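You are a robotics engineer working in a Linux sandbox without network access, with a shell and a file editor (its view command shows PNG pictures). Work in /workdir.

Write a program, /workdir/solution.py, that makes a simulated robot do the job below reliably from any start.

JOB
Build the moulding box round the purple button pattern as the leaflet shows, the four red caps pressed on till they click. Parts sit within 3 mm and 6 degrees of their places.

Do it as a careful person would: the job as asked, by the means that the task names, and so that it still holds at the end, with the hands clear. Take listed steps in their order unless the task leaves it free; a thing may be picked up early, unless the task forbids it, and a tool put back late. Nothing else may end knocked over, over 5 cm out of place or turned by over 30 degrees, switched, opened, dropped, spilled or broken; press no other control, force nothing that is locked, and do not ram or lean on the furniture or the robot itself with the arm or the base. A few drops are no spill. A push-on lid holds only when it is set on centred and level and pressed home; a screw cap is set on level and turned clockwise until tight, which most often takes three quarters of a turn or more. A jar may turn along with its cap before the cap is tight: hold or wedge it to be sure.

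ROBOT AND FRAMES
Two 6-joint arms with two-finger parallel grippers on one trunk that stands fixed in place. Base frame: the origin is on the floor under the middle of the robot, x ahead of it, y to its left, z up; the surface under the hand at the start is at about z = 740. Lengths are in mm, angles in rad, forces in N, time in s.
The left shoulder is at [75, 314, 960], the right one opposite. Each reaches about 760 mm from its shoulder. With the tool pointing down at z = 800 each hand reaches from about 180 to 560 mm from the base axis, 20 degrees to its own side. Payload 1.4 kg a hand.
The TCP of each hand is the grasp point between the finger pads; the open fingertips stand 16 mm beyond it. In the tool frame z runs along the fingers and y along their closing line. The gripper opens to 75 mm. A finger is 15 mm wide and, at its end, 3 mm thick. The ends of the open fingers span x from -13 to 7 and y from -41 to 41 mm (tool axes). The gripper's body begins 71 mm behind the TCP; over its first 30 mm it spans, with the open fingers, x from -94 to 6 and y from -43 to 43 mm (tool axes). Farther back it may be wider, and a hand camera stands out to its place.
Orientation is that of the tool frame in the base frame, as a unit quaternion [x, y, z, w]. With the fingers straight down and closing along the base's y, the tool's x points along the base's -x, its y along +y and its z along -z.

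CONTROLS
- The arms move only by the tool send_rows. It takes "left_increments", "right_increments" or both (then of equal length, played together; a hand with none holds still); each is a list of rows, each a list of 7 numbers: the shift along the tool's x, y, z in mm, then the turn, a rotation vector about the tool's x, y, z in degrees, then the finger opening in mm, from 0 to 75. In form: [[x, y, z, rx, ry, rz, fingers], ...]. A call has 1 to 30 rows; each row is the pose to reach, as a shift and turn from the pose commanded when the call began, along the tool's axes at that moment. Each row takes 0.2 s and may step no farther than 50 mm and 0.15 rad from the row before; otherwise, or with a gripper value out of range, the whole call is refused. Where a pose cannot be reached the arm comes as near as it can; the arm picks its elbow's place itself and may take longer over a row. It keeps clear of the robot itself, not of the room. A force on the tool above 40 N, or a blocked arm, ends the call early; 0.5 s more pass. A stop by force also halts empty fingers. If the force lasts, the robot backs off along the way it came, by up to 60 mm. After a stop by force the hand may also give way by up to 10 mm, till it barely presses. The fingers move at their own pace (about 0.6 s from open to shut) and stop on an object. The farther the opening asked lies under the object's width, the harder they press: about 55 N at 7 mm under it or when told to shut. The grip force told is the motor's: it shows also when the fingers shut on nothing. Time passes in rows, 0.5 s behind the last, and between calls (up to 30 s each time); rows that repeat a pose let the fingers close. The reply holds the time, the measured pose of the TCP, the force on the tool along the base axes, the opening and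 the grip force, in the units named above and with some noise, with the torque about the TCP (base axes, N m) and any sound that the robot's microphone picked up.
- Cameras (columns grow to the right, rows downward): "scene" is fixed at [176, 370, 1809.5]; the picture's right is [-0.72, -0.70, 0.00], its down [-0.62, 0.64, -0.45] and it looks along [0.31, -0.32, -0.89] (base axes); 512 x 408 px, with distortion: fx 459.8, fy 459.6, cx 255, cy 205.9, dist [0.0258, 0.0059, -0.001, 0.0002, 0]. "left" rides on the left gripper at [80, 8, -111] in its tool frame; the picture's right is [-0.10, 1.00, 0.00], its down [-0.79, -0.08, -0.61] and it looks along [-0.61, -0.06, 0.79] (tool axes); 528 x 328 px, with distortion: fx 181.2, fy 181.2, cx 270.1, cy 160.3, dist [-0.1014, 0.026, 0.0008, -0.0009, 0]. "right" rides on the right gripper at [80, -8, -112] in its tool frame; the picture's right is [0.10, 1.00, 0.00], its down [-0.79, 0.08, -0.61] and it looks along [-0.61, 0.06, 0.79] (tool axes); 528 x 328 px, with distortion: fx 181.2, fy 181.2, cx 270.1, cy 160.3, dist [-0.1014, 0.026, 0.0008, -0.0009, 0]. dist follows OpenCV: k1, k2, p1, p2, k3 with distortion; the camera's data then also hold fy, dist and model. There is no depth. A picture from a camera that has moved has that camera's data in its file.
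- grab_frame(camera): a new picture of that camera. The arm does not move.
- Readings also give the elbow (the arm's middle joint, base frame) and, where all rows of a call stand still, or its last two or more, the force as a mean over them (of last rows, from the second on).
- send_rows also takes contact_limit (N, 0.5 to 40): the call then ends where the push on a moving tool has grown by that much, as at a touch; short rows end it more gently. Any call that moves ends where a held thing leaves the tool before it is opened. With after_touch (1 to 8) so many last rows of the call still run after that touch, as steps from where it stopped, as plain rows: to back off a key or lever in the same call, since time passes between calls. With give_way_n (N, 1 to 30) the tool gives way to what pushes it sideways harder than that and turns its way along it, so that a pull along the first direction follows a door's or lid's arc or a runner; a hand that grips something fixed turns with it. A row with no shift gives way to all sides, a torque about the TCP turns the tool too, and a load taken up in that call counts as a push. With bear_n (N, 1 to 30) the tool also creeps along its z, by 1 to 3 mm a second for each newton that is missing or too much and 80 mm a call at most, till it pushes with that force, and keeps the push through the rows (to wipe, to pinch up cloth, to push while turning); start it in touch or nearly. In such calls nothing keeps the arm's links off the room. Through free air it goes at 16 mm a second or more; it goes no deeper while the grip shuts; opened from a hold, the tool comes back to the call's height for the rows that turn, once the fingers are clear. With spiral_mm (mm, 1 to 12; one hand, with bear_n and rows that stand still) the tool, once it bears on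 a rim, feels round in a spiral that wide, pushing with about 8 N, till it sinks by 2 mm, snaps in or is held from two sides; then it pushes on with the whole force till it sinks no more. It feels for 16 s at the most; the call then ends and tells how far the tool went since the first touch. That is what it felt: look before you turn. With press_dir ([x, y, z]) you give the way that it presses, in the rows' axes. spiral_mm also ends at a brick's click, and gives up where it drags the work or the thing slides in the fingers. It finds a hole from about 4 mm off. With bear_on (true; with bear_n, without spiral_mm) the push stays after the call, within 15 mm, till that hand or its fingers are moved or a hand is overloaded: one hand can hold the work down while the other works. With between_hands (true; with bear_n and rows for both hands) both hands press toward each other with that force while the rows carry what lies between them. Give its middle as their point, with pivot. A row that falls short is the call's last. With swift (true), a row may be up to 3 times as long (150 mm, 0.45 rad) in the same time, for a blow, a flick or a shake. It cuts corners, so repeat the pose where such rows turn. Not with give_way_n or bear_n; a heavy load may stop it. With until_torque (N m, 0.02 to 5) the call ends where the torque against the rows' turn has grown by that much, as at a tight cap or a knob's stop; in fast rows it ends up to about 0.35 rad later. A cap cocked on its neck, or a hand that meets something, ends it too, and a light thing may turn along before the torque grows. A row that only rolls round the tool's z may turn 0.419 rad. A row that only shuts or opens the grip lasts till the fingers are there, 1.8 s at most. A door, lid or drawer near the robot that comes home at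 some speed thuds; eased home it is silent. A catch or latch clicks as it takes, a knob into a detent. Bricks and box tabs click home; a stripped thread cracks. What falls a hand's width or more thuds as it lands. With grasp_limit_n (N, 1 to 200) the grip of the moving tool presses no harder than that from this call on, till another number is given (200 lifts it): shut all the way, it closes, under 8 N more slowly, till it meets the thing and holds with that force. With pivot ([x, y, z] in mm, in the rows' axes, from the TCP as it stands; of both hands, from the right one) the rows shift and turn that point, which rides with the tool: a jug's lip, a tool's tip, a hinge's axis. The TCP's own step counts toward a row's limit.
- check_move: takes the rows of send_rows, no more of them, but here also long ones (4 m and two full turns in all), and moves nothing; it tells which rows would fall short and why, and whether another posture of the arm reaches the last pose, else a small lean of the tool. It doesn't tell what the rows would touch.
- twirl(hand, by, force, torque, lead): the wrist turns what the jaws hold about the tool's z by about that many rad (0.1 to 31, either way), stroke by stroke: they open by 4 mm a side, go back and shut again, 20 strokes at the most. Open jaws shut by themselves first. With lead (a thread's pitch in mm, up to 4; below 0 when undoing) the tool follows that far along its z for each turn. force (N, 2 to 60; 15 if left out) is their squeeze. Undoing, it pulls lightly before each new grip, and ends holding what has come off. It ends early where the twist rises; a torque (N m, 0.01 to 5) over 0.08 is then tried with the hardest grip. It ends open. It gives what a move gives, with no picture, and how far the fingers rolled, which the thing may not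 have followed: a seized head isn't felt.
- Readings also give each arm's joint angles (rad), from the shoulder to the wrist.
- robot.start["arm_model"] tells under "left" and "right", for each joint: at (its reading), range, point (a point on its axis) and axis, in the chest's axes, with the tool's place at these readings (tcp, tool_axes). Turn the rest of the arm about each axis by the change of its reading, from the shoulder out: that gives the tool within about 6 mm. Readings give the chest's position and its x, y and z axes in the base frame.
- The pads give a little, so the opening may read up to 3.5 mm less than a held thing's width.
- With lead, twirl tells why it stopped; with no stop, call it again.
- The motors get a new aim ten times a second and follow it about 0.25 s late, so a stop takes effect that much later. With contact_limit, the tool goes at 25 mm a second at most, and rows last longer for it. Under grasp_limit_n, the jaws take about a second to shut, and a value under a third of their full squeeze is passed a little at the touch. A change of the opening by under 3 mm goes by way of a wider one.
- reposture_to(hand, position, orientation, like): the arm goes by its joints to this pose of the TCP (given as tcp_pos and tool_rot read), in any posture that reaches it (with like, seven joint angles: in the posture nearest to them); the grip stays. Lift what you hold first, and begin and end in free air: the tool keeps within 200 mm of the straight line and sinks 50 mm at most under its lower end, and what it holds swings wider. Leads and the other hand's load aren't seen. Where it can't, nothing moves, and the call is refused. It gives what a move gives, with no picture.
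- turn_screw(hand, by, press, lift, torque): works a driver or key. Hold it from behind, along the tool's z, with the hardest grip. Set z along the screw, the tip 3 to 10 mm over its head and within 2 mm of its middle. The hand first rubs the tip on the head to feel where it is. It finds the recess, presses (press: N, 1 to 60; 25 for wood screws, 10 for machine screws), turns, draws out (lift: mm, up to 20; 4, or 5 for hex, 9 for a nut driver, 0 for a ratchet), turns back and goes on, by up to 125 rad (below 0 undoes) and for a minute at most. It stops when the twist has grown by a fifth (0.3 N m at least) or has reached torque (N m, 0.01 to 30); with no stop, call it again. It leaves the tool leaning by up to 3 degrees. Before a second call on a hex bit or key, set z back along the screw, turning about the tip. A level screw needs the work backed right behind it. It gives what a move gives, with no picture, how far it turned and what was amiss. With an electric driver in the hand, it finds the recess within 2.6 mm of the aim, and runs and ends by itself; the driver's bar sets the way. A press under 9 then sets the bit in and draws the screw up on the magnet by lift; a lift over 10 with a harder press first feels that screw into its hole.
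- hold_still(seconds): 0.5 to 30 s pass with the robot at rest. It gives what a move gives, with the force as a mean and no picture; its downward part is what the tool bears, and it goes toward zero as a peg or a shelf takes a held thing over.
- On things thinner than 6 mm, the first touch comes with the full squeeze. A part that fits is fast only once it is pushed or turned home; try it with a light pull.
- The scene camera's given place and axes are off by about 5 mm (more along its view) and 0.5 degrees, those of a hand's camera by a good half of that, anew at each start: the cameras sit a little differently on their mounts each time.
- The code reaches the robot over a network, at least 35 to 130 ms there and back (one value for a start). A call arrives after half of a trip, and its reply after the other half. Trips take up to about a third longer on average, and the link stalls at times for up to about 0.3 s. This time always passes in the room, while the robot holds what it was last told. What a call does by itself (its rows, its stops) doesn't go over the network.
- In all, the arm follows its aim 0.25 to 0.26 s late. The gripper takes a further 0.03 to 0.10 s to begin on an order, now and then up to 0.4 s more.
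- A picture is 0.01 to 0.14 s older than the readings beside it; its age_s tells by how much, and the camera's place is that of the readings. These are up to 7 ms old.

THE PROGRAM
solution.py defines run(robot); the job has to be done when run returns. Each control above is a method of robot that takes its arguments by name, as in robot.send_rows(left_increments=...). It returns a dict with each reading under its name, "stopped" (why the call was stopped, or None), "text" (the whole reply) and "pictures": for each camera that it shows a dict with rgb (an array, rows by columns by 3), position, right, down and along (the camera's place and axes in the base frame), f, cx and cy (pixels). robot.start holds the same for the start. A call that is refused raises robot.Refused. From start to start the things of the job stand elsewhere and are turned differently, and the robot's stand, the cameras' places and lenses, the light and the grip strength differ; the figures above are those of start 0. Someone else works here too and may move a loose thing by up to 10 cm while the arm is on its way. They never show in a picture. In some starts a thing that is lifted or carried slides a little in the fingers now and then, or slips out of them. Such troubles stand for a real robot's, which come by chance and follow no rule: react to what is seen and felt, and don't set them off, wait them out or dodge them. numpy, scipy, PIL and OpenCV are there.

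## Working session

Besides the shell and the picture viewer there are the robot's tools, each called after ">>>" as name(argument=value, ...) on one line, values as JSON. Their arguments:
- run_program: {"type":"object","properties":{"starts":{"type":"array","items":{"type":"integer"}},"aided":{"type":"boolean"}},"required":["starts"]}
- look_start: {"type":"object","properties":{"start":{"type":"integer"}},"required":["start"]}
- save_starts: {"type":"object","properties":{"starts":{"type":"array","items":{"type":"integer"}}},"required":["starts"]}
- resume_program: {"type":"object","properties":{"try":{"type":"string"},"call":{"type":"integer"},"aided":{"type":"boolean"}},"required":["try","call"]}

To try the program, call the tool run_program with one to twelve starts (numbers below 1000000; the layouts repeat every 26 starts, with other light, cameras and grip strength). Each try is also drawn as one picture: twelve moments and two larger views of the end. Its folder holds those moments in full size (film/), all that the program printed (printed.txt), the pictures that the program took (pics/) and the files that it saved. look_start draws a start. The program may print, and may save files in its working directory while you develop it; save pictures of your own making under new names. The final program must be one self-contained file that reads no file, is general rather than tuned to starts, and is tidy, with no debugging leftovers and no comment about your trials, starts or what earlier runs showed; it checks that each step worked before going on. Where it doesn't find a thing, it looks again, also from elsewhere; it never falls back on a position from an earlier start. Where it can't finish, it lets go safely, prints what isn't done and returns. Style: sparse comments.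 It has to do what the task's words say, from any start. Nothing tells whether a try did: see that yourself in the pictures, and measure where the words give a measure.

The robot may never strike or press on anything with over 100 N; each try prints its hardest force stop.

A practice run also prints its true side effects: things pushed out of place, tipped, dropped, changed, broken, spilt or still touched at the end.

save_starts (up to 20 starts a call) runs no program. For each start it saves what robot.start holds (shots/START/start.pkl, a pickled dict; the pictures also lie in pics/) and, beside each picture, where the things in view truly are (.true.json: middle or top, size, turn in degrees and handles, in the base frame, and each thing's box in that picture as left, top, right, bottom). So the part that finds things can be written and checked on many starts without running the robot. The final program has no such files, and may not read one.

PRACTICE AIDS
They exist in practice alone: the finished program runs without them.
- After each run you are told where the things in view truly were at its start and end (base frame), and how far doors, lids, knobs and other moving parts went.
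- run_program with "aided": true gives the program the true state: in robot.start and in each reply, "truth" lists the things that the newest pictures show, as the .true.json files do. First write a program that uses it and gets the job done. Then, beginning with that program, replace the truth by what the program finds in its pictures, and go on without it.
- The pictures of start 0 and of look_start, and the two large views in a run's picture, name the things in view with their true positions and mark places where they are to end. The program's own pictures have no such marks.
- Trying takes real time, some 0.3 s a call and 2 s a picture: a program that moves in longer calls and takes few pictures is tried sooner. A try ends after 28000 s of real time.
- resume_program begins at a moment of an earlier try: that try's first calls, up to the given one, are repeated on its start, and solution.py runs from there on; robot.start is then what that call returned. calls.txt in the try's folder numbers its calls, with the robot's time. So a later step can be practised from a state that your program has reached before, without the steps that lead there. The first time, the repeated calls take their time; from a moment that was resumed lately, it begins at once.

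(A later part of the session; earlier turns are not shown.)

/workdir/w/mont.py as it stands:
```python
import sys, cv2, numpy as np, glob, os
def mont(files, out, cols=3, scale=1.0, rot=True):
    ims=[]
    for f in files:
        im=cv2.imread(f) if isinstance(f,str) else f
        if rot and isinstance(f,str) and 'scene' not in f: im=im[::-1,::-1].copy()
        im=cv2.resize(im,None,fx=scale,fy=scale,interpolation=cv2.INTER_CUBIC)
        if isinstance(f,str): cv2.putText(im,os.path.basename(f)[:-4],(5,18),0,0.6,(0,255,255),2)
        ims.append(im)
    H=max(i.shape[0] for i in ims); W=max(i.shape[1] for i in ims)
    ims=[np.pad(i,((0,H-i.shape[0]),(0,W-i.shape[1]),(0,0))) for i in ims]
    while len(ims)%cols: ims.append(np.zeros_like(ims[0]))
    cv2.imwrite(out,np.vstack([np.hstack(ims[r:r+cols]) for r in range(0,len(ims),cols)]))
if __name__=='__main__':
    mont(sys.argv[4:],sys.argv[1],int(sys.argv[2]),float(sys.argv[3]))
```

```bash
cd /workdir && cat src/4_vision.py src/5_bench.py
```

```text
# ---------------------------------------------------------------- pictures

CHROMA_TESTS = {
    "red": lambda warm, tint: (tint > 0.5) & (warm > 1.1),
    "green": lambda warm, tint: (tint < -0.45) & (warm < 0.75),
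    "yellow": lambda warm, tint: (warm - 3 * tint > 1.6) & (warm > 0.75) & (tint < 0.05),
    "blue": lambda warm, tint: (warm < -0.12) & (tint < 0.25) & (tint > -0.4),
    "purple": lambda warm, tint: (tint > 0.3) & (warm < 0.5),
    "grey": lambda warm, tint: (np.abs(warm - 0.06) < 0.25) & (np.abs(tint) < 0.2),
    "board": lambda warm, tint: (np.abs(warm - 0.7) < 0.3) & (np.abs(tint) < 0.2),
}
WIDE, NARROW = (12, 10, 8, 6, 5), (5, 4, 3, 2.5, 2)
RNG = np.random.default_rng(0)


def features(rgb):
    """Log brightness and two chroma channels."""
    rgb = np.asarray(rgb, np.float32)
    r, g, b = rgb[..., 0], rgb[..., 1], rgb[..., 2]
    total = r + g + b + 36
    return np.stack([np.log(total), 6 * (r - g) / total, 6 * (b - (r + g) / 2) / total], -1)


def sample(image, uv):
    grid = np.asarray(uv, np.float32).reshape(len(uv), -1, 2)
    values = cv2.remap(image, grid, None, cv2.INTER_LINEAR, borderMode=cv2.BORDER_REPLICATE)
    return values.reshape(uv.shape[:-1] + image.shape[2:])


class Picture:
    """One camera frame. Its pose has x to the right, y down and z along the view."""

    def __init__(self, data, balance=(1, 1, 1)):
        self.raw = np.asarray(data["rgb"], np.float32)
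        self.rebalance(balance)
        self.size = np.array(self.raw.shape[1::-1])
        self.focal = np.array([data["f"], data.get("fy", data["f"])], float)
        self.centre = np.array([data["cx"], data["cy"]], float)
        self.dist = np.array(data.get("dist", np.zeros(5)), float)
        axes = Rotation.from_matrix(np.array([data["right"], data["down"], data["along"]]).T).as_matrix()
        self.read = frame(data["position"], axes)
        self.pose, self.robot = self.read.copy(), []

    def rebalance(self, balance):
        self.rgb = self.raw * np.float32(balance)
        self.features = features(self.rgb)
        chroma = cv2.GaussianBlur(self.features, (0, 0), 0.6)[..., 1:]
        self.warm, self.tint = chroma @ np.float32([0.53, -0.85]), chroma @ np.float32([0.85, 0.53])

    def coloured(self, colour):
        """1 where the picture has that colour, else 0."""
        return np.float32(CHROMA_TESTS[colour](self.warm, self.tint))

    def grid(self, step):
        u, v = (np.arange(0, n, step) + (step - 1) / 2 for n in self.size)
        return np.stack(np.meshgrid(u, v), -1)

    def stuff(self, bodies, step=4):
        """What the model shows at each pixel; -1 for nothing."""
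        uv = self.grid(step)
        _, body, stuff, _ = cast(self.pose[:3, 3], self.rays(uv.reshape(-1, 2)), bodies)
        coarse = np.where(body < 0, -1, stuff).reshape(uv.shape[:2])
        return coarse.repeat(step, 0).repeat(step, 1)[:self.size[1], :self.size[0]]

    def bend(self, xy):
        k1, k2, p1, p2, k3 = self.dist
        x, y = xy[..., 0], xy[..., 1]
        r2 = x * x + y * y
        radial = 1 + r2 * (k1 + r2 * (k2 + r2 * k3))
        return np.stack([x * radial + 2 * p1 * x * y + p2 * (r2 + 2 * x * x),
                         y * radial + 2 * p2 * x * y + p1 * (r2 + 2 * y * y)], -1)

    def pixels(self, points):
        local = apply(inverse(self.pose), points)
        xy = np.clip(local[..., :2] / np.maximum(local[..., 2:], 1.0), -3, 3)
        return np.where(local[..., 2:] > 15, self.bend(xy) * self.focal + self.centre, -1e4)

    def slopes(self, points):
        """Change of each point's pixel with its position."""
        return np.stack([self.pixels(points + 0.05 * a) - self.pixels(points - 0.05 * a) for a in np.eye(3)], -1) * 10

    def rays(self, uv):
        goal = (np.asarray(uv, float) - self.centre) / self.focal
        xy = goal.copy()
        for _ in range(9):
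            xy += (goal - self.bend(xy)) * 0.9
        return unit(np.concatenate([xy, np.ones_like(xy[..., :1])], -1)) @ self.pose[:3, :3].T

    def inside(self, uv, margin=3):
        return ((uv > margin) & (uv < self.size - 1 - margin)).all(-1)

    def on_level(self, uv, z):
        rays, eye = self.rays(uv), self.pose[:3, 3]
        return eye + rays * ((z - eye[2]) / np.minimum(rays[..., 2], -1e-3))[..., None]


def cast(eye, rays, bodies):
    """Distance, body, stuff and normal of each ray's first hit; body -1 where there is none."""
    n = len(rays)
    depth, body, stuff, normal = np.full(n, np.inf), np.full(n, -1), np.zeros(n, int), np.tile(Z, (n, 1))
    for i, b in enumerate(bodies):
        R = b.pose[:3, :3]
        d, which, facing = b.shape.cast((eye - b.pose[:3, 3]) @ R, rays @ R)
        hit = d < depth
        depth[hit], body[hit], stuff[hit], normal[hit] = d[hit], i, b.shape.stuffs[which[hit]], facing[hit] @ R.T
    return depth, body, stuff, normal


class Edges:
    """Points on the model's visible edges, with the colour step that the picture should show there."""

    def __init__(self, picture, bodies, spacing=3.0):
        eye = picture.pose[:3, 3]
        ends, body, solid, pitch = [], [], [], []
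        for i, b in enumerate(bodies):
            if b.marked:
                lines, owner = b.shape.outline(apply(inverse(b.pose), eye))
                ends.append(apply(b.pose, lines))
                body.append(np.full(len(lines), i))
                solid.append(owner)
                pitch.append(np.clip(b.shape.radii[owner] / 50, 0.6, 2.5) * spacing)
        ends, body, solid, pitch = (np.concatenate(a) for a in (ends, body, solid, pitch))
        line, share = self.spread(picture, ends, pitch)
        points = ends[line, 0] + (ends[line, 1] - ends[line, 0]) * share[:, None]
        uv = picture.pixels(points)
        keep = picture.inside(uv)
        keep[keep] = cast(eye, unit(points[keep] - eye), bodies)[0] > np.linalg.norm(points[keep] - eye, axis=1) - 0.6
        line, self.points, self.uv = line[keep], points[keep], uv[keep]
        self.body, self.solid = body[line], solid[line]
        self.slopes = picture.slopes(self.points)
        self.tangent = unit(np.einsum("nij,nj->ni", self.slopes, ends[line, 1] - ends[line, 0]))
        self.normal = self.tangent[:, ::-1] * [1, -1]
        self.describe(picture, bodies)

    @staticmethod
    def spread(picture, ends, pitch):
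        """Shares along the lines that lie about evenly spaced in the picture."""
        cuts = np.ceil(np.linalg.norm(ends[:, 1] - ends[:, 0], axis=1) / 25).astype(int)
        line = np.repeat(np.arange(len(ends)), cuts)
        start = (np.arange(len(line)) - np.repeat(np.cumsum(cuts) - cuts, cuts)) / cuts[line]
        a, b = (picture.pixels(ends[line, 0] + (ends[line, 1] - ends[line, 0]) * s[:, None])
                for s in (start, start + 1 / cuts[line]))
        shown = picture.inside(a, -60) & picture.inside(b, -60)
        length = np.where(shown, np.linalg.norm(b - a, axis=1) / pitch[line], 0)
        total = np.cumsum(length)
        marks = np.arange(0.5, total[-1], 1.0) if len(total) else np.zeros(0)
        piece = np.searchsorted(total, marks)
        return line[piece], start[piece] + (1 - (total[piece] - marks) / length[piece]) / cuts[line[piece]]

    def describe(self, picture, bodies):
        probes = self.uv[:, None] + self.normal[:, None] * np.array([-0.5, 0.5, -1.8, 1.8])[:, None]
        _, body, stuff, normal = cast(picture.pose[:3, 3], picture.rays(probes.reshape(-1, 2)), bodies)
        shade = np.where(stuff == STUFF.index("paper"), 1, 0.58 + 0.42 * np.clip(normal[:, 2], -0.4, 1))
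        look = features(PALETTE[stuff] * shade[:, None]).reshape(-1, 4, 3)
        body, stuff = body.reshape(-1, 4), stuff.reshape(-1, 4)
        self.step = look[:, 1] - look[:, 0]
        self.contrast = np.linalg.norm(self.step, axis=1)
        plain = np.linalg.norm(look[:, 2:] - look[:, :2], axis=2).max(1) < 0.5 * self.contrast
        on_hand = (stuff[:, :2] == STUFF.index("finger")).all(1)
        self.select(plain & (self.contrast > 0.25) & (body[:, :2] >= 0).all(1) & ~on_hand)

    def select(self, keep):
        for name, value in list(vars(self).items()):
            setattr(self, name, value[keep])

    def motion(self, about):
        """Change of each pixel as the point is nudged about a centre: n x 2 x 6."""
        arm = self.points - about
        return np.concatenate([self.slopes, np.cross(arm[:, None], self.slopes)], -1)

    def find(self, picture, reach):
        """Offsets along the normals to the picture's edges, and whether there is one."""
        s = np.arange(-reach - 2.5, reach + 2.6, 0.5)
        line = self.uv[:, None] + self.normal[:, None] * s[:, None]
        rgb = sum(sample(picture.rgb, line + t * self.tangent[:, None]) for t in (-0.7, 0, 0.7)) / 3
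        look = features(rgb)
        rise = (look[:, 4:] - look[:, :-4]) @ (self.step / self.contrast[:, None] ** 2)[:, :, None]
        rise = rise[:, 3:-3, 0]
        score = np.minimum(rise, 0.6 + 0.1 * rise) * np.exp(-0.5 * (s[5:-5] / (1.2 * reach)) ** 2)
        rows, k = np.arange(len(rgb)), score.argmax(1)
        found = rise[rows, k] > 0.22
        window = rgb[rows[:, None], k[:, None] + np.arange(11)]
        change = window[:, 8:10].mean(1) - window[:, 1:3].mean(1)
        change -= 0.5 * change.mean(1, keepdims=True)
        slope = np.einsum("nkc,nc->nk", window[:, 2:] - window[:, :-2], unit(change))
        slope = np.maximum(slope - 0.35 * slope[:, 2:7].max(1, keepdims=True), 0) + 1e-9
        bloom = 0.2 * np.tanh(2 * (look[rows, k + 8, 0] - look[rows, k + 2, 0]))
        return s[k + 5] + slope @ np.arange(-2, 2.1, 0.5) / slope.sum(1) + bloom, found


def search(picture, edges, about, spread, blurs, hidden, tries=400):
    """The nudge of the edges, within the given covariance, that lays them best on the picture."""
    some = RNG.permutation(len(edges.uv))[:320]
    arm, normal = (edges.points[some] - about).astype(np.float32), edges.normal[some].astype(np.float32)
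    step = (edges.step[some] / edges.contrast[some, None] ** 2).astype(np.float32)
    root, view = np.linalg.cholesky(spread + 1e-12 * np.eye(6)), picture.pose[:3, :3]
    draws = RNG.normal(size=(3 * tries, 6))
    draws[0] = 0
    for blur in blurs:
        image = cv2.GaussianBlur(picture.features, (0, 0), blur * 0.7)
        image[hidden] = np.nan
        nudges = draws @ root.T
        R = (view.T @ Rotation.from_rotvec(nudges[:, 3:]).as_matrix()).astype(np.float32)
        t = ((about + nudges[:, :3] - picture.pose[:3, 3]) @ view).astype(np.float32)
        local = arm @ R.transpose(0, 2, 1) + t[:, None]
        uv = picture.bend(local[..., :2] / np.maximum(local[..., 2:], 10)) * np.float32(picture.focal)
        uv += np.float32(picture.centre)
        rise = ((sample(image, uv + normal * blur) - sample(image, uv - normal * blur)) * step).sum(-1)
        rise = np.where(picture.inside(uv, 1) & np.isfinite(rise), np.clip(rise, -0.2, 0.7), 0.12)
        score = rise.mean(1) - 0.002 * (draws ** 2).sum(1)
        elite = draws[np.argsort(-score)[:tries // 20]]
        jitter = np.cov(elite.T) * 0.5 + 0.002 * np.eye(6)
        parents = elite[(RNG.random(tries) ** 2 * len(elite)).astype(int)]
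        draws = np.vstack([elite[:5], parents + RNG.multivariate_normal(np.zeros(6), jitter, tries)])
    return root @ elite[0]


def robust_step(design, offsets, found, information, pull, scale, noise=0.8):
    """Robust least squares with a prior that pulls the step toward pull."""
    step = np.zeros(design.shape[1])
    for width in (2 * scale, 1.4 * scale, scale, scale):
        weight = found / (1 + ((offsets - design @ step) / width) ** 2) ** 2 / noise ** 2
        total = design.T @ (design * weight[:, None]) + information
        step = np.linalg.solve(total, design.T @ (weight * offsets) + information @ pull)
    return step, total, offsets - design @ step


class Fit:
    """The motion that lays bodies' edges on pictures. Each view is (picture, moving bodies, still bodies)."""

    def __init__(self, views, about, spread, reaches=(3, 2), searches=()):
        self.about, self.nudge, self.spread = about, np.zeros(6), spread
        self.quality, self.count = 0.0, 0
        for k, blurs in enumerate(searches):
            picture = views[-1][0]
            edges = self.edges(*views[-1], 4)
            if len(edges.uv) >= 12:
                hidden = cv2.dilate(np.uint8(picture.stuff(picture.robot) >= 0), np.ones((7, 7))) > 0
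                self.advance(search(picture, edges, about + self.nudge[:3], spread / 8 ** k, blurs, hidden))
        for reach in reaches:
            rows = [self.rows(view, reach) for view in views]
            design, offsets, found = (np.concatenate(column) for column in zip(*rows))
            if len(offsets) < 8:
                return
            step, total, rest = robust_step(design, offsets, found, np.linalg.inv(spread), -self.nudge, 0.4 * reach)
            self.advance(step)
            self.spread, self.count = np.linalg.inv(total), len(offsets)
            self.quality = float(np.mean(found & (np.abs(rest) < 1)))

    @property
    def motion(self):
        return pivoted(self.about, self.nudge)

    def advance(self, step):
        self.nudge = np.r_[self.nudge[:3] + step[:3], rotvec(rotation(step[3:]) @ rotation(self.nudge[3:]))]

    def edges(self, picture, moving, still, spacing):
        return Edges(picture, [body.moved(self.motion) for body in moving] + still, spacing)

    def rows(self, view, reach):
        edges = self.edges(*view, 3 if len(view[1]) > 1 else 2)
        if not len(edges.uv):
            return np.zeros((0, 6)), np.zeros(0), np.zeros(0, bool)
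        design = np.einsum("ni,nij->nj", edges.normal, edges.motion(self.about + self.nudge[:3]))
        return design, *edges.find(view[0], reach)


class Patch:
    """The piece of a picture round a place, as evidence for or against a part's silhouette there."""

    CELLS = 72

    def __init__(self, picture, kind, place, others):
        self.picture, self.kind = picture, kind
        eye, middle = picture.pose[:3, 3], picture.pixels(place)
        half = min(np.linalg.norm(picture.slopes(place), 2) * (1.3 * kind.radius + 14), 260)
        self.corner, self.step = middle - half, 2 * half / self.CELLS
        uv = self.corner + self.step * np.stack(np.meshgrid(*[np.arange(self.CELLS)] * 2), -1)
        rays = picture.rays(uv.reshape(-1, 2))
        depth, body, stuff, _ = cast(eye, rays, others + picture.robot)
        height = eye[2] + rays[:, 2] * np.minimum(depth, 1e4)
        hidden = (depth < norm(place - eye)) & (height > max(place[2] - kind.middle[2] + 2, 2))
        stuff = np.where(body < 0, -1, stuff).reshape(uv.shape[:2])
        vote = 2 * sample(picture.coloured(kind.colour), uv) - 1
        alike = [kind.colour, "paper"] + (["post", "steel", "plate", "finger", "table"] if kind.colour == "grey" else [])
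        doubtful = cv2.dilate(np.uint8(np.isin(stuff, [STUFF.index(s) for s in alike])), np.ones((3, 3))) > 0
        vote[doubtful] = np.minimum(vote[doubtful], 0)
        table = stuff == STUFF.index("table")
        if kind.colour == "grey" and table.any():
            light = sample(picture.features, uv)[..., 0]
            vote[table] += np.clip((np.median(light[table]) - light[table] - 0.08) * 4, -0.3, 0.3)
        vote[(hidden.reshape(vote.shape) & (vote < 0)) | ~picture.inside(uv, 0)] = 0
        self.vote = np.float32(vote)

    def silhouettes(self, poses):
        outlines = [np.int32(16 * np.clip((self.picture.pixels(placed(poses, s.corners)) - self.corner) / self.step,
                                          -500, 500)) for s in self.kind.shape.solids if s.marked]
        for hulls in zip(*outlines):
            canvas = np.zeros(self.vote.shape, np.uint8)
            for hull in hulls:
                cv2.fillConvexPoly(canvas, cv2.convexHull(hull), 1, cv2.LINE_8, 4)
            yield canvas

    def scores(self, poses):
        return np.array([np.vdot(self.vote, canvas) for canvas in self.silhouettes(poses)])

    def tally(self, pose):
        """Shares of the silhouette that speak for the part and against it."""
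        votes = self.vote[next(self.silhouettes(pose[None])) > 0]
        return np.array([np.maximum(votes, 0).sum(), np.maximum(-votes, 0).sum()]) / max(len(votes), 1)


# ---------------------------------------------------------------- the bench

class Part:
    def __init__(self, kind, pose=None):
        self.kind, self.pose, self.seat, self.views = kind, pose, None, []

    @property
    def middle(self):
        return apply(self.pose, self.kind.middle)

    def body(self, marked=False):
        return Body(self.kind.shape, self.pose, marked)


def varied(kind, pose, nudges):
    """The pose nudged about the part's middle in several ways."""
    motions = np.tile(np.eye(4), (len(nudges), 1, 1))
    middle = apply(pose, kind.middle)
    motions[:, :3, :3] = Rotation.from_rotvec(nudges[:, 3:]).as_matrix()
    motions[:, :3, 3] = middle + nudges[:, :3] - motions[:, :3, :3] @ middle
    return motions @ pose


def dropped(kind, poses, ground):
    poses = poses.copy()
    poses[..., 2, 3] += ground.lift(placed(poses, kind.points))
    return poses


def settled(kind, pose, ground):
    """The pose in which the part comes to rest if it may tip but not slide."""
    a = np.arange(16) * math.pi / 8
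    tips = np.vstack([np.zeros(6), np.c_[np.zeros((16, 3)), np.cos(a), np.sin(a), 0 * a]])
    for degrees in (5, 2, 0.7):
        for _ in range(9):
            options = dropped(kind, varied(kind, pose, tips * math.radians(degrees)), ground)
            best = np.argmin(options[:, 2, :3] @ kind.middle + options[:, 2, 3] + 0.01 * tips.any(1))
            pose = options[best]
            if best == 0:
                break
    return pose


def find_base(picture):
    """A rough frame of the base in the robot's, from the colours of the plate, the racked walls and the board."""
    light, board = picture.features[..., 0], picture.coloured("board")
    blue = np.clip((np.median(picture.warm) - picture.warm - 0.25) * 3, 0, 1)
    white = np.clip((light - cv2.GaussianBlur(light, (0, 0), 25)) * 4, -1, 1)
    around = [(x, y, 0) for x in range(-180, 120, 30) for y in range(-350, 351, 50) if abs(x) > 100 or abs(y) > 110]
    clues = [(blue, 3.0, [(x, RACK_Y + y, 38) for x in sum(RACKS.values(), ()) for y in range(-40, 41, 16)]),
             (white, 1.0, [(x, y, PLATE) for x in range(-75, 76, 25) for y in range(-90, 91, 30)]),
             (-white, 0.7, [(x, y, 55) for x, y in POSTS]), (board, 1.0, around)]
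    places = np.array(list(itertools.product(range(360, 760, 10), range(-300, 301, 10), [BENCH_LEVEL])))
    images = [cv2.GaussianBlur(image, (0, 0), 2) for image, _, _ in clues]
    options = []
    for degrees in range(-24, 25, 6):
        score = np.full(len(places), -abs(degrees) / 200)
        for image, (_, weight, points) in zip(images, clues):
            uv = picture.pixels(places[:, None] + np.array(points) @ turn(Z, degrees).T)
            score += weight * (sample(image, uv) * picture.inside(uv)).mean(1)
        options.append((score.max(), degrees, score.argmax()))
    _, degrees, best = max(options)
    return frame(places[best], turn(Z, degrees))


class Bench:
    """What is known of the things on the bench."""

    def __init__(self):
        counts = {"pattern": 1, "cone": 2, "cap": 4, "bridge": 1, "pin": 1}
        self.parts = [Part(KINDS[name]) for name, count in counts.items() for _ in range(count)]
        self.parts += [Part(KINDS[name], frame((x, RACK_Y, 0), turn(Z, 90))) for name in RACKS for x in RACKS[name]]
        self.fixture = Ground([Body(BOARD), Body(BASE)])

    def standing(self, *skip):
        return [part for part in self.parts if part.pose is not None and part not in skip]

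    def bodies(self, *skip):
        return [Body(BOARD), Body(BASE)] + [part.body() for part in self.standing(*skip)]

    def ground(self, *skip):
        return Ground([part.body() for part in self.standing(*skip)], self.fixture)

    def register(self, picture, spread, base_only=False):
        """Fit the picture's camera to the board and the base."""
        bodies = self.bodies()
        bodies[0].marked, bodies[1].marked = not base_only, True
        doubt = 180 * math.sqrt(spread[3:, 3:].trace() + spread[:3, :3].trace() / max(picture.pose[2, 3], 150) ** 2)
        doubt *= picture.focal[0] / 180
        searches = (WIDE, NARROW) if doubt > 6 else (NARROW,) if doubt > 2.5 else ()
        return Fit([(picture, bodies, picture.robot)], picture.pose[:3, 3], spread, (4, 3, 2)[not searches:], searches)

    def white_balance(self, picture, before):
        """Gains that give the board its known colour, if enough of it shows."""
        uv = picture.grid(16).reshape(-1, 2)
        _, body, stuff, _ = cast(picture.pose[:3, 3], picture.rays(uv), self.bodies() + picture.robot)
        seen = sample(picture.raw, uv)[(body >= 0) & (stuff == STUFF.index("board"))]
        seen = seen[(seen.max(1) < 250) & (seen.min(1) > 25)]
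        if len(seen) < 25:
            return before
        gains = np.array(COLOURS["board"]) / np.median(seen / seen.sum(1, keepdims=True), axis=0)
        return gains / gains.mean()

    def patches(self, part, place, pictures):
        others = self.bodies(part)
        return [Patch(p, part.kind, place, others) for p in pictures if p.inside(p.pixels(place), -10)]

    def shows(self, picture, part):
        """Shares of the part's silhouette in which the picture has its colour, and has not."""
        return sum((patch.tally(part.pose) for patch in self.patches(part, part.middle, [picture])), np.zeros(2))

    def blobs(self, picture, kind):
        """Pixels in the middle of spots of a part's colour that nothing known accounts for."""
        bodies = self.bodies() + picture.robot
        mask = np.uint8(picture.coloured(kind.colour))
        if kind.colour == "grey":
            stuff, light = picture.stuff(bodies), picture.features[..., 0]
            dark = np.uint8(light < cv2.medianBlur(np.uint8(light * 36), 51) / 36 - 0.12)
            board, table = (cv2.erode(np.uint8(stuff == STUFF.index(s)), np.ones((7, 7))) for s in ("board", "table"))
            mask = cv2.morphologyEx(mask & (board | table & dark), cv2.MORPH_OPEN, np.ones((3, 3)))
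        _, labels, stats, _ = cv2.connectedComponentsWithStats(mask)
        for label in 1 + np.argsort(-stats[1:, 4])[:40]:
            uv = RNG.permutation(np.argwhere(labels == label))[:50, ::-1].astype(float)
            eye, rays = picture.pose[:3, 3], picture.rays(uv)
            depth, body, stuff, _ = cast(eye, rays, bodies)
            new = (body >= 0) & ~np.isin(stuff, [STUFF.index(s) for s in (kind.colour, "paper", "finger")])
            if new.mean() > 0.3:
                behind = np.median(eye + rays[new] * depth[new, None], axis=0)
                area = stats[label, 4] * new.mean() / np.linalg.norm(picture.slopes(behind), 2) ** 2
                if area > 0.2 * kind.radius ** 2 and behind[0] < 300 and abs(behind[1]) < 600:
                    yield uv[new].mean(0), min(max(behind[2], 0), PLATE)

    def guess(self, part, picture, uv, level, pictures):
        """The resting pose near a spot that best matches the silhouettes in all pictures."""
        kind, ground = part.kind, self.ground(part)
        options = []
        for rest in kind.rests:
            height = -((kind.points - kind.middle) @ rest[2]).min()
            place = picture.on_level(uv, level + height)
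            patches = self.patches(part, place, pictures)
            spins = [0] if kind.round and abs(rest[2, 2]) > 0.9 else range(0, 360 if kind.round else 180, 15)
            poses = np.array([frame(place, turn(Z, a) @ rest) @ frame(-kind.middle) for a in spins])
            for rounds in range(7):
                poses = dropped(kind, poses, ground)
                poses = poses[np.argsort(-sum(patch.scores(poses) for patch in patches))[:3]]
                if rounds in (2, 4):
                    poses = np.array([settled(kind, pose, ground) for pose in poses])
                sigma = np.array([1, 1, 0, 0, 0, 0.7 / kind.radius]) * kind.radius / 3 * 0.6 ** rounds
                poses = np.vstack([varied(kind, pose, np.vstack([np.zeros(6), RNG.normal(size=(14, 6)) * sigma]))
                                   for pose in poses])
            pose = settled(kind, poses[0], ground)
            tallies = np.array([patch.tally(pose) for patch in patches])
            score = sum(patch.scores(pose[None])[0] for patch in patches) * (1.08 if rest[2, 2] > 0.9 else 1)
            if tallies[:, 0].max() > 0.2 and tallies[:, 0].sum() > 2.5 * tallies[:, 1].sum():
                options.append((score, len(options), pose))
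        return max(options)[2] if options else None

    def discover(self, pictures):
        """Look in these pictures for the parts whose places aren't known."""
        for picture, kind in itertools.product(pictures, KINDS.values()):
            missing = [part for part in self.parts if part.kind is kind and part.pose is None]
            for uv, level in self.blobs(picture, kind) if missing else ():
                pose = self.guess(missing[0], picture, uv, level, pictures)
                if pose is not None:
                    part = missing.pop(0)
                    part.pose, part.views = pose, []
                    if not missing:
                        break

    def measure(self, part, pictures, spread, searches=()):
        """Fit the part's edges; its pose is taken over if they agree."""
        views = [(p, [part.body(True)], self.bodies(part) + p.robot) for p in pictures]
        fit = Fit(views, part.middle, spread, (4, 3, 2), searches)
        if fit.quality > 0.5:
            part.pose = fit.motion @ part.pose
        return fit
```

```bash
cd /workdir && cat src/6_arm.py src/7_cell.py src/x_log.py w/e1.py w/dev.py
```

```text
# ---------------------------------------------------------------- the arms

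FLEX = np.array([0, 1.1, 1.1, 7, 7, 7]) / 1000
GIVE = 1 / np.array([80, 80, 80, 10, 10, 10]) + FLEX
LINK = Shape([box((-50, 50), (-55, 55), (-45, 300), "finger", marked=False)])
WRIST = Shape([box((-110, 10), (-50, 50), (-290, -170), "finger", marked=False)] + HAND_CAMERA)


class Calibration:
    """Kalman filter for where an arm's camera truly is at given joint readings."""

    def __init__(self, kin, stand, lens):
        self.kin, self.stand, self.lens = kin, stand, lens
        self.offset, self.sag, self.local = np.zeros(6), FLEX.copy(), np.zeros(6)
        self.play = np.array([-3, -2, -0.5, -1, -2, -1]) / 1000
        self.drift = spread_of(0.5, 0.1).diagonal()
        joints = np.r_[[10, 15, 20, 45, 25, 40], FLEX * 300, [0.8] * 6] / 1000
        self.spread = np.diag(np.r_[spread_of(10, 0.8).diagonal(), spread_of(3, 0.3).diagonal(), joints ** 2, self.drift])
        self.seen_at = np.zeros(6)

    @property
    def usual(self):
        """The joints' errors under a usual load."""
        return self.offset + self.sag * [0, 7.5, 4.2, 0.4, 0, 0]

    def memory(self, q):
        return math.exp(-norm(q - self.seen_at) ** 2 / 0.3 ** 2)

    def angles(self, q, way):
        return q + self.offset + self.sag * self.kin.loads(q) + self.play * way

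    def camera(self, q, way):
        return nudged(self.stand @ self.kin.pose(self.angles(q, way)) @ self.lens, self.local * self.memory(q))

    def expect(self, q, way):
        """The camera's pose with its covariance, as the prior for a new picture."""
        keep = self.memory(q)
        self.local, self.seen_at = self.local * keep, q
        self.spread[-6:] *= keep
        self.spread[:, -6:] *= keep
        self.spread[-6:, -6:] += np.diag(self.drift) * (1.04 - keep ** 2)
        pose = self.camera(q, way)
        T, points, axes = self.kin.chain(self.angles(q, way))
        T, points, axes = self.stand @ T, apply(self.stand, points), axes @ self.stand[:3, :3].T
        J = np.vstack([np.cross(axes, pose[:3, 3] - points).T, axes.T])
        rigid = [np.block([[np.eye(3), skew(at - pose[:3, 3])], [np.zeros((3, 3)), np.eye(3)]])
                 for at in (points[0], T[:3, 3])]
        self.design = np.hstack([rigid[0], rigid[1] @ twice(T[:3, :3]), J, J * self.kin.loads(q), J * way, np.eye(6)])
        return pose, self.design @ self.spread @ self.design.T

    def update(self, nudge, spread):
        prior = self.design @ self.spread @ self.design.T
        gain = np.linalg.solve(prior, self.design @ self.spread).T
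        self.spread -= gain @ (prior - spread) @ gain.T
        stand, lens, offset, sag, play, local = (gain @ nudge).reshape(6, 6)
        self.stand = pivoted(apply(self.stand, self.kin.base), stand) @ self.stand
        self.lens = pivoted(np.zeros(3), lens) @ self.lens
        self.offset, self.sag = self.offset + offset, self.sag + sag
        self.play, self.local = self.play + play, self.local + local


class Arm:
    """One arm, moved joint by joint with its friction allowed for. Poses are true ones, in the base's frame."""

    def __init__(self, robot, side):
        self.robot, self.side, self.reply = robot, side, robot.start
        self.kin = Kinematics(robot.start["arm_model"][side], robot.start["chest position"])
        self.q = self.kin.joints_of(robot.start, side)
        self.command, self.way = self.q.copy(), np.zeros(6)
        self.lags = np.array([[-6, -31, -20, -23, -15, -16], [5, 26, 18, 21, 14, 15]]) / 1000
        self.width = 75.0
        self.read_mount = inverse(self.kin.pose(self.q)) @ Picture(robot.start["pictures"][side]).read
        self.mount, self.mount_spread = self.read_mount.copy(), spread_of(3, 0.3)
        self.calibration = Calibration(self.kin, np.eye(4), self.read_mount.copy())
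        self.balance = np.ones(3)
        self.held = self.grasp = None

    @property
    def opening(self):
        return self.reply[self.side + "_width"]

    def tool(self, q=None):
        return self.calibration.camera(self.q if q is None else q, self.way) @ inverse(self.mount)

    def rough_joints(self, poses, least_bend=0.0):
        c = self.calibration
        return self.kin.solve(inverse(c.stand) @ poses @ self.mount @ inverse(c.lens), least_bend) - c.usual

    def joints(self, pose):
        """The readings at which the tool has this pose, or comes nearest to it."""
        q, c = self.rough_joints(pose, 0.2), self.calibration
        for _ in range(2):
            error = gap(self.tool(q), c.stand @ self.kin.pose(q + c.usual) @ c.lens @ inverse(self.mount))
            q = self.rough_joints(nudged(pose, -error), 0.2)
        return np.clip(q, self.kin.low + 0.05, self.kin.high - 0.05)

    def bodies(self, links=False):
        """The hand as its own camera sees it, or the whole arm."""
        tool = self.tool()
        bodies = [Body(hand_shape(round(2 * self.opening)), tool)]
        if self.held:
            bodies.append(Body(self.held.kind.shape, tool @ self.grasp))
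        if links:
            joints = apply(self.calibration.stand, self.kin.chain(self.q)[1])
            bodies += [Body(LINK, frame(a, swing(Z, b - a))) for a, b in zip(joints[1:3], joints[2:4])]
            bodies.append(Body(WRIST, tool))
        return bodies

    def points(self, width=None):
        points = hand_points(round(max(self.opening, self.width) if width is None else width))[0]
        return np.vstack([points, apply(self.grasp, self.held.kind.points)]) if self.held else points

    def lag(self, way):
        return self.lags.mean(0) + way * (self.lags[1] - self.lags[0]) / 2

    def take(self, reply):
        self.reply, self.q = reply, self.kin.joints_of(reply, self.side)

    def send(self, commands, width=None):
        """Play joint commands as rows. False if the robot cut them short."""
        self.width = self.width if width is None else float(np.clip(width, 0, 75))
        rows = []
        for a, b in zip([self.command, *commands], commands):
            step = gap(self.kin.pose(b), self.kin.pose(a))
            count = max(math.ceil(max(norm(step[:3]) / 44, norm(step[3:]) / 0.13)), 1)
            rows += list(np.linspace(a, b, count + 1)[1:])
        for first in range(0, len(rows), 30):
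            start = inverse(self.kin.pose(self.command))
            steps = [start @ self.kin.pose(q) for q in rows[first:first + 30]]
            increments = [[*T[:3, 3].tolist(), *np.degrees(rotvec(T[:3, :3])).tolist(), self.width] for T in steps]
            self.take(self.robot.send_rows(**{self.side + "_increments": increments}))
            self.command = rows[first:first + 30][-1]
            if self.reply["stopped"] or "out of reach" in self.reply["text"]:
                self.command = self.q + self.lag(0)
                return False
        return True

    def follow(self, path, width=None, hold=1):
        """Move along joint angles, each command leading by the friction of the way that its joint goes."""
        at, way, run, commands = self.q.copy(), np.zeros(6), np.zeros(6), []
        for q in path:
            step = q - at
            moving = (np.abs(step) > 0.003) | (step * way > 0)
            run = np.where(step * way > 0, run, 0) + np.abs(step) * moving
            at, way = np.where(moving, q, at), np.where(moving, np.sign(step), way)
            commands.append(at + self.lag(way))
        done = self.send(commands + commands[-1:] * hold, width)
        self.way = np.where(way != 0, way, self.way)
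        if done:
            self.learn(way * (run > 0.015), 0.5)
        return done

    def learn(self, way, gain):
        for j in np.flatnonzero(way):
            row = int(way[j] > 0)
            self.lags[row, j] += gain * np.clip(self.command[j] - self.q[j] - self.lags[row, j], -0.012, 0.012)

    def column(self, pose, rise):
        """Joint angles from a pose straight up, in growing steps."""
        count = math.ceil(math.sqrt(rise / 1.6))
        return [self.joints(shifted(pose, rise * (k / count) ** 1.6 * Z)) for k in range(1, count + 1)]

    def travel(self, goal, ground, width=None):
        """Go straight up, across at a height that clears everything, and straight down."""
        ends, points = (self.tool(), goal), self.points()
        if width is not None:
            points = np.vstack([points, self.points(width)])
        floors = [apply(T, points)[:, 2].min() for T in ends]
        sweep = np.linalg.norm(apply(ends[0], points) - apply(ends[1], points), axis=1).max()
        options = []
        for level in np.arange(min(floors), max(*floors, 220) + 13, 12):
            rises = [max(level - floor, 0) for floor in floors]
            a, b = (self.joints(shifted(T, rise * Z)) for T, rise in zip(ends, rises))
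            across = np.linspace(a, b, 2 + int(sweep / 20))
            room = ground.clearance(placed(np.array([self.tool(q) for q in across]), points)).min()
            options.append((-room + level / 100, rises, a, b))
            if room >= min(4 + sweep / 4, 22):
                options = options[-1:]
                break
        _, rises, a, b = min(options, key=lambda option: option[0])
        count = math.ceil(max(sweep / 32, np.abs(b - a).max() / 0.08, 1))
        across = [a + (b - a) * (1 - math.cos(math.pi * k / count)) / 2 for k in range(1, count + 1)]
        down = self.column(goal, rises[1])[::-1][1:] + [self.joints(goal)]
        return self.follow(self.column(ends[0], rises[0]) + across + down, width)

    def shoot(self):
        picture = Picture(self.robot.grab_frame(camera=self.side)["pictures"][self.side], self.balance)
        self.q = self.kin.refine(self.q, picture.read @ inverse(self.read_mount))
        return picture

    def fit_fingers(self, picture, bodies):
        """Refine where the camera sits on the hand from the fingers' outline."""
        tool = self.tool()
        R, doubtful = twice(tool[:3, :3]), self.mount_spread[0, 0] > 1
        fingers, picture.robot = Body(picture.robot[0].shape, tool, True), []
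        fit = Fit([(picture, [fingers], bodies)], tool[:3, 3], R @ self.mount_spread @ R.T, (4, 3, 2),
                  (NARROW,) * int(doubtful))
        if fit.quality > 0.6 and fit.count > 40:
            self.mount, self.mount_spread = inverse(fit.motion @ tool) @ picture.pose, R.T @ fit.spread @ R
        picture.robot = self.bodies()


# ---------------------------------------------------------------- looking round

class Trouble(Exception):
    pass


class Cell:
    """The robot at its bench."""

    SURVEY = {"left": [(-20, 40), (30, 245), (-150, 130), (-120, 310)],
              "right": [(-20, -40), (70, -290), (-150, -120), (-130, -330)]}

    def __init__(self, robot):
        self.robot, self.bench = robot, Bench()
        self.arms = [Arm(robot, side) for side in SIDES]
        self.scene_pose, self.scene_balance = None, np.ones(3)

    def other(self, arm):
        return self.arms[arm is self.arms[0]]

    def home(self, arm):
        """A posture beside the bench, out of the other arm's and the scene camera's way."""
        sign = 1 if arm.side == "left" else -1
        return arm.kin.solve(frame((215, sign * 520, 975), tool_down(sign * 35)))

    def park(self, arm):
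        if norm(arm.q - self.home(arm)) > 0.15:
            arm.travel(arm.tool(self.home(arm)), self.bench.ground())

    def move(self, arm, pose, width=None):
        self.park(self.other(arm))
        return arm.travel(pose, self.bench.ground(), width)

    def overview(self):
        """A picture from the scene camera, fitted to the bench."""
        picture = Picture(self.robot.grab_frame(camera="scene")["pictures"]["scene"], self.scene_balance)
        if self.scene_pose is not None:
            picture.pose = self.scene_pose
            picture.robot = [body for arm in self.arms for body in arm.bodies(True)]
        return picture

    def orient(self):
        """Find the base in the scene camera's picture, else in the hands'."""
        for arm in self.arms:
            arm.follow(np.linspace(arm.q, self.home(arm), 14)[1:])
        scene = self.overview()
        for picture in itertools.chain([scene], map(self.glance, self.arms)):
            picture.pose = inverse(find_base(picture)) @ picture.read
            swivel = np.r_[np.cross(Z, picture.pose[:3, 3]), Z] * 0.05
            spread = spread_of((10, 10, 6), 0.5 if picture is scene else 4) + np.outer(swivel, swivel)
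            fit = self.bench.register(picture, spread)
            if fit.quality > 0.45:
                picture.pose = inverse(fit.motion) @ picture.pose
                break
        else:
            raise Trouble("the base was not found")
        stand = picture.pose @ inverse(picture.read)
        for arm in self.arms:
            arm.calibration.stand = stand.copy()
        self.scene_pose = scene.pose = stand @ scene.read
        self.scene_balance = self.bench.white_balance(scene, self.scene_balance)

    def glance(self, arm):
        """A hand camera's picture of the bench from high up, before anything is known."""
        sign = 1 if arm.side == "left" else -1
        arm.follow(np.linspace(arm.q, arm.kin.solve(frame((400, sign * 190, 1030), tool_down(-sign * 15, 30))), 16)[1:])
        return arm.shoot()

    def look(self, arm, base_only=False):
        """A picture from the hand, fitted to the bench; it also improves the arm's calibration."""
        picture = arm.shoot()
        picture.pose, spread = arm.calibration.expect(arm.q, arm.way)
        picture.robot = arm.bodies()
        fit = self.bench.register(picture, spread, base_only)
        picture.fitted = fit.quality > 0.55 and fit.count > 30
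        if picture.fitted:
            arm.calibration.update(gap(inverse(fit.motion) @ picture.pose, picture.pose), fit.spread)
            picture.pose, picture.robot = arm.calibration.camera(arm.q, arm.way), arm.bodies()
            arm.balance = self.bench.white_balance(picture, arm.balance)
            picture.rebalance(arm.balance)
        picture.fit = fit
        return picture

    def vantage(self, arm, target, distance, *skip):
        """A pose from which the hand's camera sees the target past the fingers."""
        ground, shoulder = self.bench.ground(), apply(arm.calibration.stand, arm.kin.base)
        choices = np.array(list(itertools.product(range(-60, 61, 20), range(-10, 51, 10), (1, 1.25, 1.6))))
        sight = unit([-0.33, 0, 0.94])
        poses = np.array([frame(target, tool_down(heading(target - shoulder) + off, lean))
                          @ frame(-arm.mount[:3, 3] - sight * distance * far) for off, lean, far in choices])
        slack = arm.kin.slack(arm.rough_joints(poses))
        points = placed(poses, arm.points())
        room = ground.clearance(points).min(1)
        cost = np.abs(choices - [0, 10, 1]) @ [0.01, 0.02, 2] + np.maximum(0.3 - slack, 0) * 10 + (24 - room) / 4
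        cost += 100 * ((slack < 0.12) | (room < 12) | (apply(inverse(arm.calibration.stand), points)[..., 0].min(1) < 120))
        eyes = (poses @ arm.mount)[:, :3, 3]
        line = target + (eyes - target)[:, None] * np.linspace(0.05, 0.6, 40)[:, None]
        cost += 5 * (self.bench.ground(*skip).clearance(line).min(1) < 2)
        return poses[cost.argmin()] if cost.min() < 100 else None

    def survey(self):
        """Calibrate both arms and find the loose parts."""
        pictures = []
        for arm in self.arms:
            for target, width in zip(self.SURVEY[arm.side], (75, 40, 8, 24)):
                pose = self.vantage(arm, np.array([*target, 10.0]), 300)
                if pose is not None:
                    self.move(arm, pose, width)
                    picture = self.look(arm)
                    if picture.fitted:
                        arm.fit_fingers(picture, self.bench.bodies())
                        pictures.append(picture)
        self.park(self.arms[1])
        self.bench.discover(pictures + [self.overview()])
        return pictures


import pickle, time, traceback
np.set_printoptions(precision=2, suppress=True, linewidth=220)
class Tap:
    """Development only: records every call."""
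    def __init__(self, robot):
        self.inner, self.start, self.Refused, self.log, self.calls = robot, robot.start, robot.Refused, [('start', {}, robot.start)], 0
        self.file = open('trace.txt', 'w'); self.t = 0; self.truth = robot.start.get('truth')
    def __getattr__(self, name):
        if name.startswith('__'): raise AttributeError(name)
        def call(**kw):
            r = getattr(self.inner, name)(**kw); self.log.append((name, kw, r)); self.calls += 1
            self.t = r.get('time_s', self.t)
            if name == 'grab_frame': self.truth = r.get('truth')
            extra = [l for l in r['text'].split('\n') if not l.startswith(('left', 'right', 'time_s', 'chest', 'truth')) and name != 'grab_frame']
            if extra: note('TEXT', ' | '.join(extra)[:400])
            return r
        return call
    def __reduce__(self): return (str, ('tap',))
TAP = None
def note(*a):
    print(f'[{TAP.calls} {TAP.t:.0f}s]', *[f'{x:.2f}' if isinstance(x, float) else x for x in a], file=TAP.file, flush=True)
def logged(f):
    def run(robot):
        global TAP
        TAP = Tap(robot)
        try: f(TAP)
        except BaseException:
            note(traceback.format_exc()); print(traceback.format_exc()[-600:])
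        finally:
            pickle.dump(TAP.log, open('log.pkl', 'wb')); print('cpu', round(time.process_time()), 'calls', TAP.calls)
    return run


_look = Cell.look
def look(self, arm, base_only=False):
    p = _look(self, arm, base_only); note('look', arm.side, 'q', p.fit.quality, p.fit.count, p.fit.nudge * [1, 1, 1, 57, 57, 57]); return p
Cell.look = look
@logged
def run(robot):
    cell = Cell(robot); cell.orient(); note('stand', inverse(cell.arms[0].calibration.stand)[:3, 3])
    cell.survey()
    for arm in cell.arms: note('mount', gap(arm.mount, arm.read_mount) * [1, 1, 1, 57, 57, 57], 'lags', arm.lags.ravel() * 1000)
    for p in cell.bench.parts[:9]: note(p.kind.name, None if p.pose is None else (p.middle, round(angle(p.pose[:3, 2], Z))))
    arm = cell.arms[1]; out = []
    for target, lean in (((-60, -60, 130), 15), ((40, -60, 130), 42)):
        T = frame(target, tool_down(25, lean)); cell.move(arm, T, 10); q0 = arm.joints(T)
        for variant in range(4):
            for k in range(6):
                q = q0 + RNG.uniform(-0.004, 0.004, 6)
                run_up = np.array([8, 14, 10, -18, 12, 12]) / 1000 * (1, 1, 1.8, 1.8)[variant]
                way = np.sign(run_up); shares = [(0.5, 0.2, 0, 0, 0), (0, 0, 0, 0), (0.6, 0.3, 0.1, 0, 0, 0), (0.8, 0.6, 0.4, 0.2, 0, 0, 0)][variant]
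                arm.send([q - run_up + arm.lag(-way)] * 3 + [q - run_up * s + arm.lag(way) for s in shares])
                note('land', variant, (arm.q - q) * 1000); arm.learn(way, 0.8)
            q = arm.q.copy(); arm.send([q + arm.lag(0)] * 2); note('centre', (arm.q - q) * 1000)
import pickle, sys, time, glob, json, os
sys.path.insert(0,'/workdir/w')
for f in sorted(glob.glob('/workdir/src/[1-9]*_*.py')):
    if '/ex' not in f: exec(compile(open(f).read(),f,'exec'))
np.set_printoptions(precision=2,suppress=True,linewidth=200)
def shots(run):
    L=pickle.load(open(f'/workdir/runs/{run}/log.pkl','rb')); out=[]
    K={h:Kinematics(L[0]['arm_model'][h],L[0]['chest position']) for h in SIDES}
    mount={h:inverse(K[h].pose(K[h].joints_of(L[0],h)))@Picture(L[0]['pictures'][h]).read for h in SIDES}
    for r in L:
        if 'time_s' in r: last=r
        for c,d in r['pictures'].items():
            p=Picture(d); p.cam=c; p.reply=last; p.tag=r['tag']; p.truth=r.get('truth'); p.data=d
            if c!='scene': p.width=last[c+'_width']; p.mount=mount[c]; p.kin=K[c]; p.q=K[c].joints_of(last,c); p.qc=r.get('qc',{}).get(c)
            out.append(p)
    return out
def overlay(p,bodies,s=3,at=None,half=60,gamma=0.8,flip=True):
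    E=Edges(p,bodies,2); off,ok=E.find(p,2)
    im=cv2.resize((255*(np.clip(p.raw,0,255)/255)**gamma).astype(np.uint8)[:,:,::-1],None,fx=s,fy=s,interpolation=cv2.INTER_CUBIC)
    for i,(u,t) in enumerate(zip(E.uv,E.tangent)):
        c=(0,255,0) if ok[i] and abs(off[i])<0.7 else (0,0,255)
        a,b=((u+0.5+k*0.5*t)*s-0.5 for k in (-1,1))
        cv2.line(im,tuple(int(v*16) for v in a),tuple(int(v*16) for v in b),c,1,cv2.LINE_AA,4)
    if at is not None: im=cv2.getRectSubPix(im,(2*half*s,2*half*s),tuple(float(round(v)) for v in p.pixels(np.array(at,float))*s))
    return im[::-1,::-1].copy() if flip and p.size[0]>520 else im
from mont import mont
LAY=pickle.load(open('/workdir/w/layouts.pkl','rb'))
def origin_of(th): return np.array(min([t['centre'] for t in th if 'notched' in t['name']]))-[30,245,24]
def kind_of(name):
    n=name.split()
    return KINDS.get(n[-1]) or (KINDS[n[0]+' wall'] if n[-1]=='wall' else None)
def true_parts(i):
    th=LAY[i%26]; b=origin_of(th); out=[]
    for t in th:
        k=kind_of(t['name'])
        if k is None: continue
        c=np.array(t['centre'])-b; R=turn(Z,t['yaw']+(90 if k.name=='bridge' else 0)); h=k.shape.corners[:,2].max()/2
        if t['tilt']>50: R=turn(Z,40*i)@turn(X,90)
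        elif t['tilt']>10: R=turn(X if abs(c[1])>360 else -Y,t['tilt'])
        p=Part(k,frame(c,R)@frame((0,0,-h))); p.tilt=t['tilt']; out.append(p)
    return b,out
```

```bash
cd /workdir && cat runs/008_start7/trace.txt | cut -c1-200 | head -150
```

```text
[3 7s] stand [520.93  27.82 749.99]
[5 16s] look left q 0.95 999 [-0.61 -3.58 -4.69 -0.01  2.61  4.63]
[7 20s] look left q 0.94 1322 [ 4.15 -0.38  0.25  0.12  0.14  0.02]
[9 23s] look left q 0.92 593 [-0.01 -0.49 -0.29 -0.02  0.04 -0.07]
[11 27s] look left q 0.96 930 [ 0.13  0.48  0.04  0.13 -0.07 -0.1 ]
[14 36s] look right q 0.95 938 [-10.38  -3.8    0.64  -0.19   1.51  -0.28]
[16 42s] look right q 0.91 886 [-0.64 -0.32  0.12 -0.17 -0.06  0.  ]
[18 46s] look right q 0.88 447 [ 2.02 -1.42  0.94  0.15 -0.12 -0.02]
[20 49s] look right q 0.95 769 [ 0.94  0.01  0.79  0.02 -0.02  0.04]
[22 53s] mount [ 4.17 -1.15 -2.36 -0.03 -0.39 -0.34] lags [ -4.13 -24.81 -20.   -23.   -15.   -17.25   6.91  26.    18.    19.84  14.    15.  ]
[22 53s] mount [-5.43  1.42  8.16 -0.46 -0.28 -0.23] lags [ -7.06 -26.83 -18.82 -23.   -15.   -16.     5.    22.99  18.    21.    14.    11.2 ]
[22 53s] pattern (array([-171.39,   71.04,    8.01]), 0)
[22 53s] cone (array([-129.77, -165.94,   10.01]), 0)
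[22 53s] cone (array([-211.35,  144.92,   -1.  ]), 90)
[22 53s] cap (array([-129.45, -244.46,    7.01]), 0)
[22 53s] cap (array([  11.9 , -151.85,    7.01]), 0)
[22 53s] cap (array([ -52.05, -380.35,    2.8 ]), 22)
[22 53s] cap (array([-211.83, -133.61,    2.57]), 21)
[22 53s] bridge (array([  84.09, -375.7 ,    8.23]), 4)
[22 53s] pin (array([ 144.8 , -283.45,   52.01]), 0)
[24 72s] land 0 [-1.31 -0.01 -0.67  0.92 -6.73 -4.46]
[25 74s] land 0 [-0.78 -9.51 13.39 -9.1  -2.2   0.67]
[26 76s] land 0 [ -1.47   6.02 -10.92  10.78  -3.11  -3.55]
[27 78s] land 0 [-0.61 -0.54 18.42 -0.38  2.25  4.03]
[28 81s] land 0 [-2.06 -2.72 -6.97  0.03  0.64 -1.74]
[29 83s] land 0 [ 3.58 -2.91  6.37 -8.37  2.47  4.96]
[30 84s] centre [-0.34 -2.02  0.5   0.55 -1.87 -0.22]
[31 86s] land 1 [ -0.3   24.27 -17.33  12.74   3.51  -6.08]
[32 88s] land 1 [-1.57 -5.57 11.75 -9.54  5.26 -4.24]
[33 90s] land 1 [-0.79  2.52 -0.25  4.73  1.76  0.27]
[34 92s] land 1 [ -2.63   4.83 -11.58   1.11  -3.06   2.31]
[35 94s] land 1 [-2.64  4.36 -6.81  4.33 -1.01 -3.67]
[36 96s] land 1 [10.21  0.81 10.14 -6.97 -1.07  5.79]
[37 98s] centre [-1.31 -0.63 -0.67  0.54 -2.36 -1.04]
[38 100s] land 2 [ -2.21 -11.56  11.02  -1.66  -6.49   2.5 ]
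[39 103s] land 2 [-4.72  0.7  11.01 -1.08 -5.14 -4.26]
[40 105s] land 2 [  2.32  -3.89 -10.16   2.96   2.86   0.26]
[41 108s] land 2 [-1.34  1.02  1.59 -6.18  2.69 -0.37]
[42 110s] land 2 [ 5.89  2.28 -8.09  3.45  5.03  7.26]
[43 113s] land 2 [-3.99  1.47 -6.51  1.76 -6.92 -2.49]
[44 114s] centre [-0.8  -0.98 -0.61  0.13 -2.35 -2.1 ]
[45 117s] land 3 [ 2.03 -6.91  4.23 -3.6   0.84 -1.2 ]
[46 120s] land 3 [-3.22  1.56 -1.65  4.69 -3.93 -3.74]
[47 122s] land 3 [ 0.41 -3.64  6.93 -3.59  6.39  2.91]
[48 125s] land 3 [  1.46   7.91 -12.7    4.23   0.48   1.56]
[49 128s] land 3 [-1.17 -3.02 10.67 -4.5  -0.46  0.02]
[50 131s] land 3 [ 0.08 -0.18  0.8   1.83 -2.17 -0.68]
[51 132s] centre [-0.38 -1.23 -0.6   0.06 -1.18 -1.46]
[53 137s] land 0 [-1.58 -6.22  4.55  1.52 -0.5  -3.98]
[54 140s] land 0 [ 1.85  7.19 -5.01 -3.   -2.87  2.27]
[55 142s] land 0 [-0.12 -3.36  5.97 -3.11  4.33  0.33]
[56 144s] land 0 [ 3.79  0.41 -1.74  7.76  2.54 -0.52]
[57 147s] land 0 [-1.78 -1.52  3.54 -9.75  3.01  1.38]
[58 149s] land 0 [-0.06 -0.85  2.52 -0.6  -0.12  3.16]
[59 150s] centre [-1.16 -0.97 -1.48  1.45 -2.1  -0.94]
[60 152s] land 1 [ 2.94 -1.6  -6.7   4.94 -2.94  0.34]
[61 155s] land 1 [-7.36 -3.51  4.55  0.94 -2.18 -6.34]
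[62 157s] land 1 [ 8.43 -1.21  3.11 -4.25 -0.23  3.32]
[63 160s] land 1 [-2.37  5.31  3.55 -2.11  3.29 -2.84]
[64 162s] land 1 [-1.79  0.68  5.72  1.35 -2.37  3.45]
[65 164s] land 1 [ -4.8    3.73 -13.82   5.9    0.2   -7.54]
[66 165s] centre [-5.2  -1.01 -0.36 -0.65 -2.75 -2.08]
[67 168s] land 2 [  1.59   3.53 -19.31   4.71   0.59   0.71]
[68 170s] land 2 [ 3.43 -0.36 -3.13 -3.4   1.05  6.56]
[69 173s] land 2 [ 0.18  0.98 -0.49  0.25 -1.32 -0.37]
[70 176s] land 2 [-2.42 -2.27  9.66 -3.12 -1.37 -0.44]
[71 178s] land 2 [-0.39  0.23 -8.89  2.04 -3.85 -4.85]
[72 181s] land 2 [-0.28 -0.87 -6.54  7.03 -0.68 -1.66]
[73 182s] centre [-0.26 -0.76 -0.87  0.61 -0.41 -0.13]
[74 185s] land 3 [ 3.77 -2.92  8.38 -8.64  4.63  9.61]
[75 187s] land 3 [-3.79 -0.16 -0.72  0.38 -2.25 -7.49]
[76 190s] land 3 [ 1.17 -0.08  7.82 -4.13  3.53  1.84]
[77 193s] land 3 [-0.93  3.67  0.07  4.75 -4.48  0.2 ]
[78 196s] land 3 [ -0.27   8.4  -11.23   1.38   0.84   3.22]
[79 199s] land 3 [ 0.8  -2.32 -0.5   5.69  0.16 -1.54]
[80 200s] centre [-2.15 -1.36  2.42  0.92 -1.67 -0.55]
```

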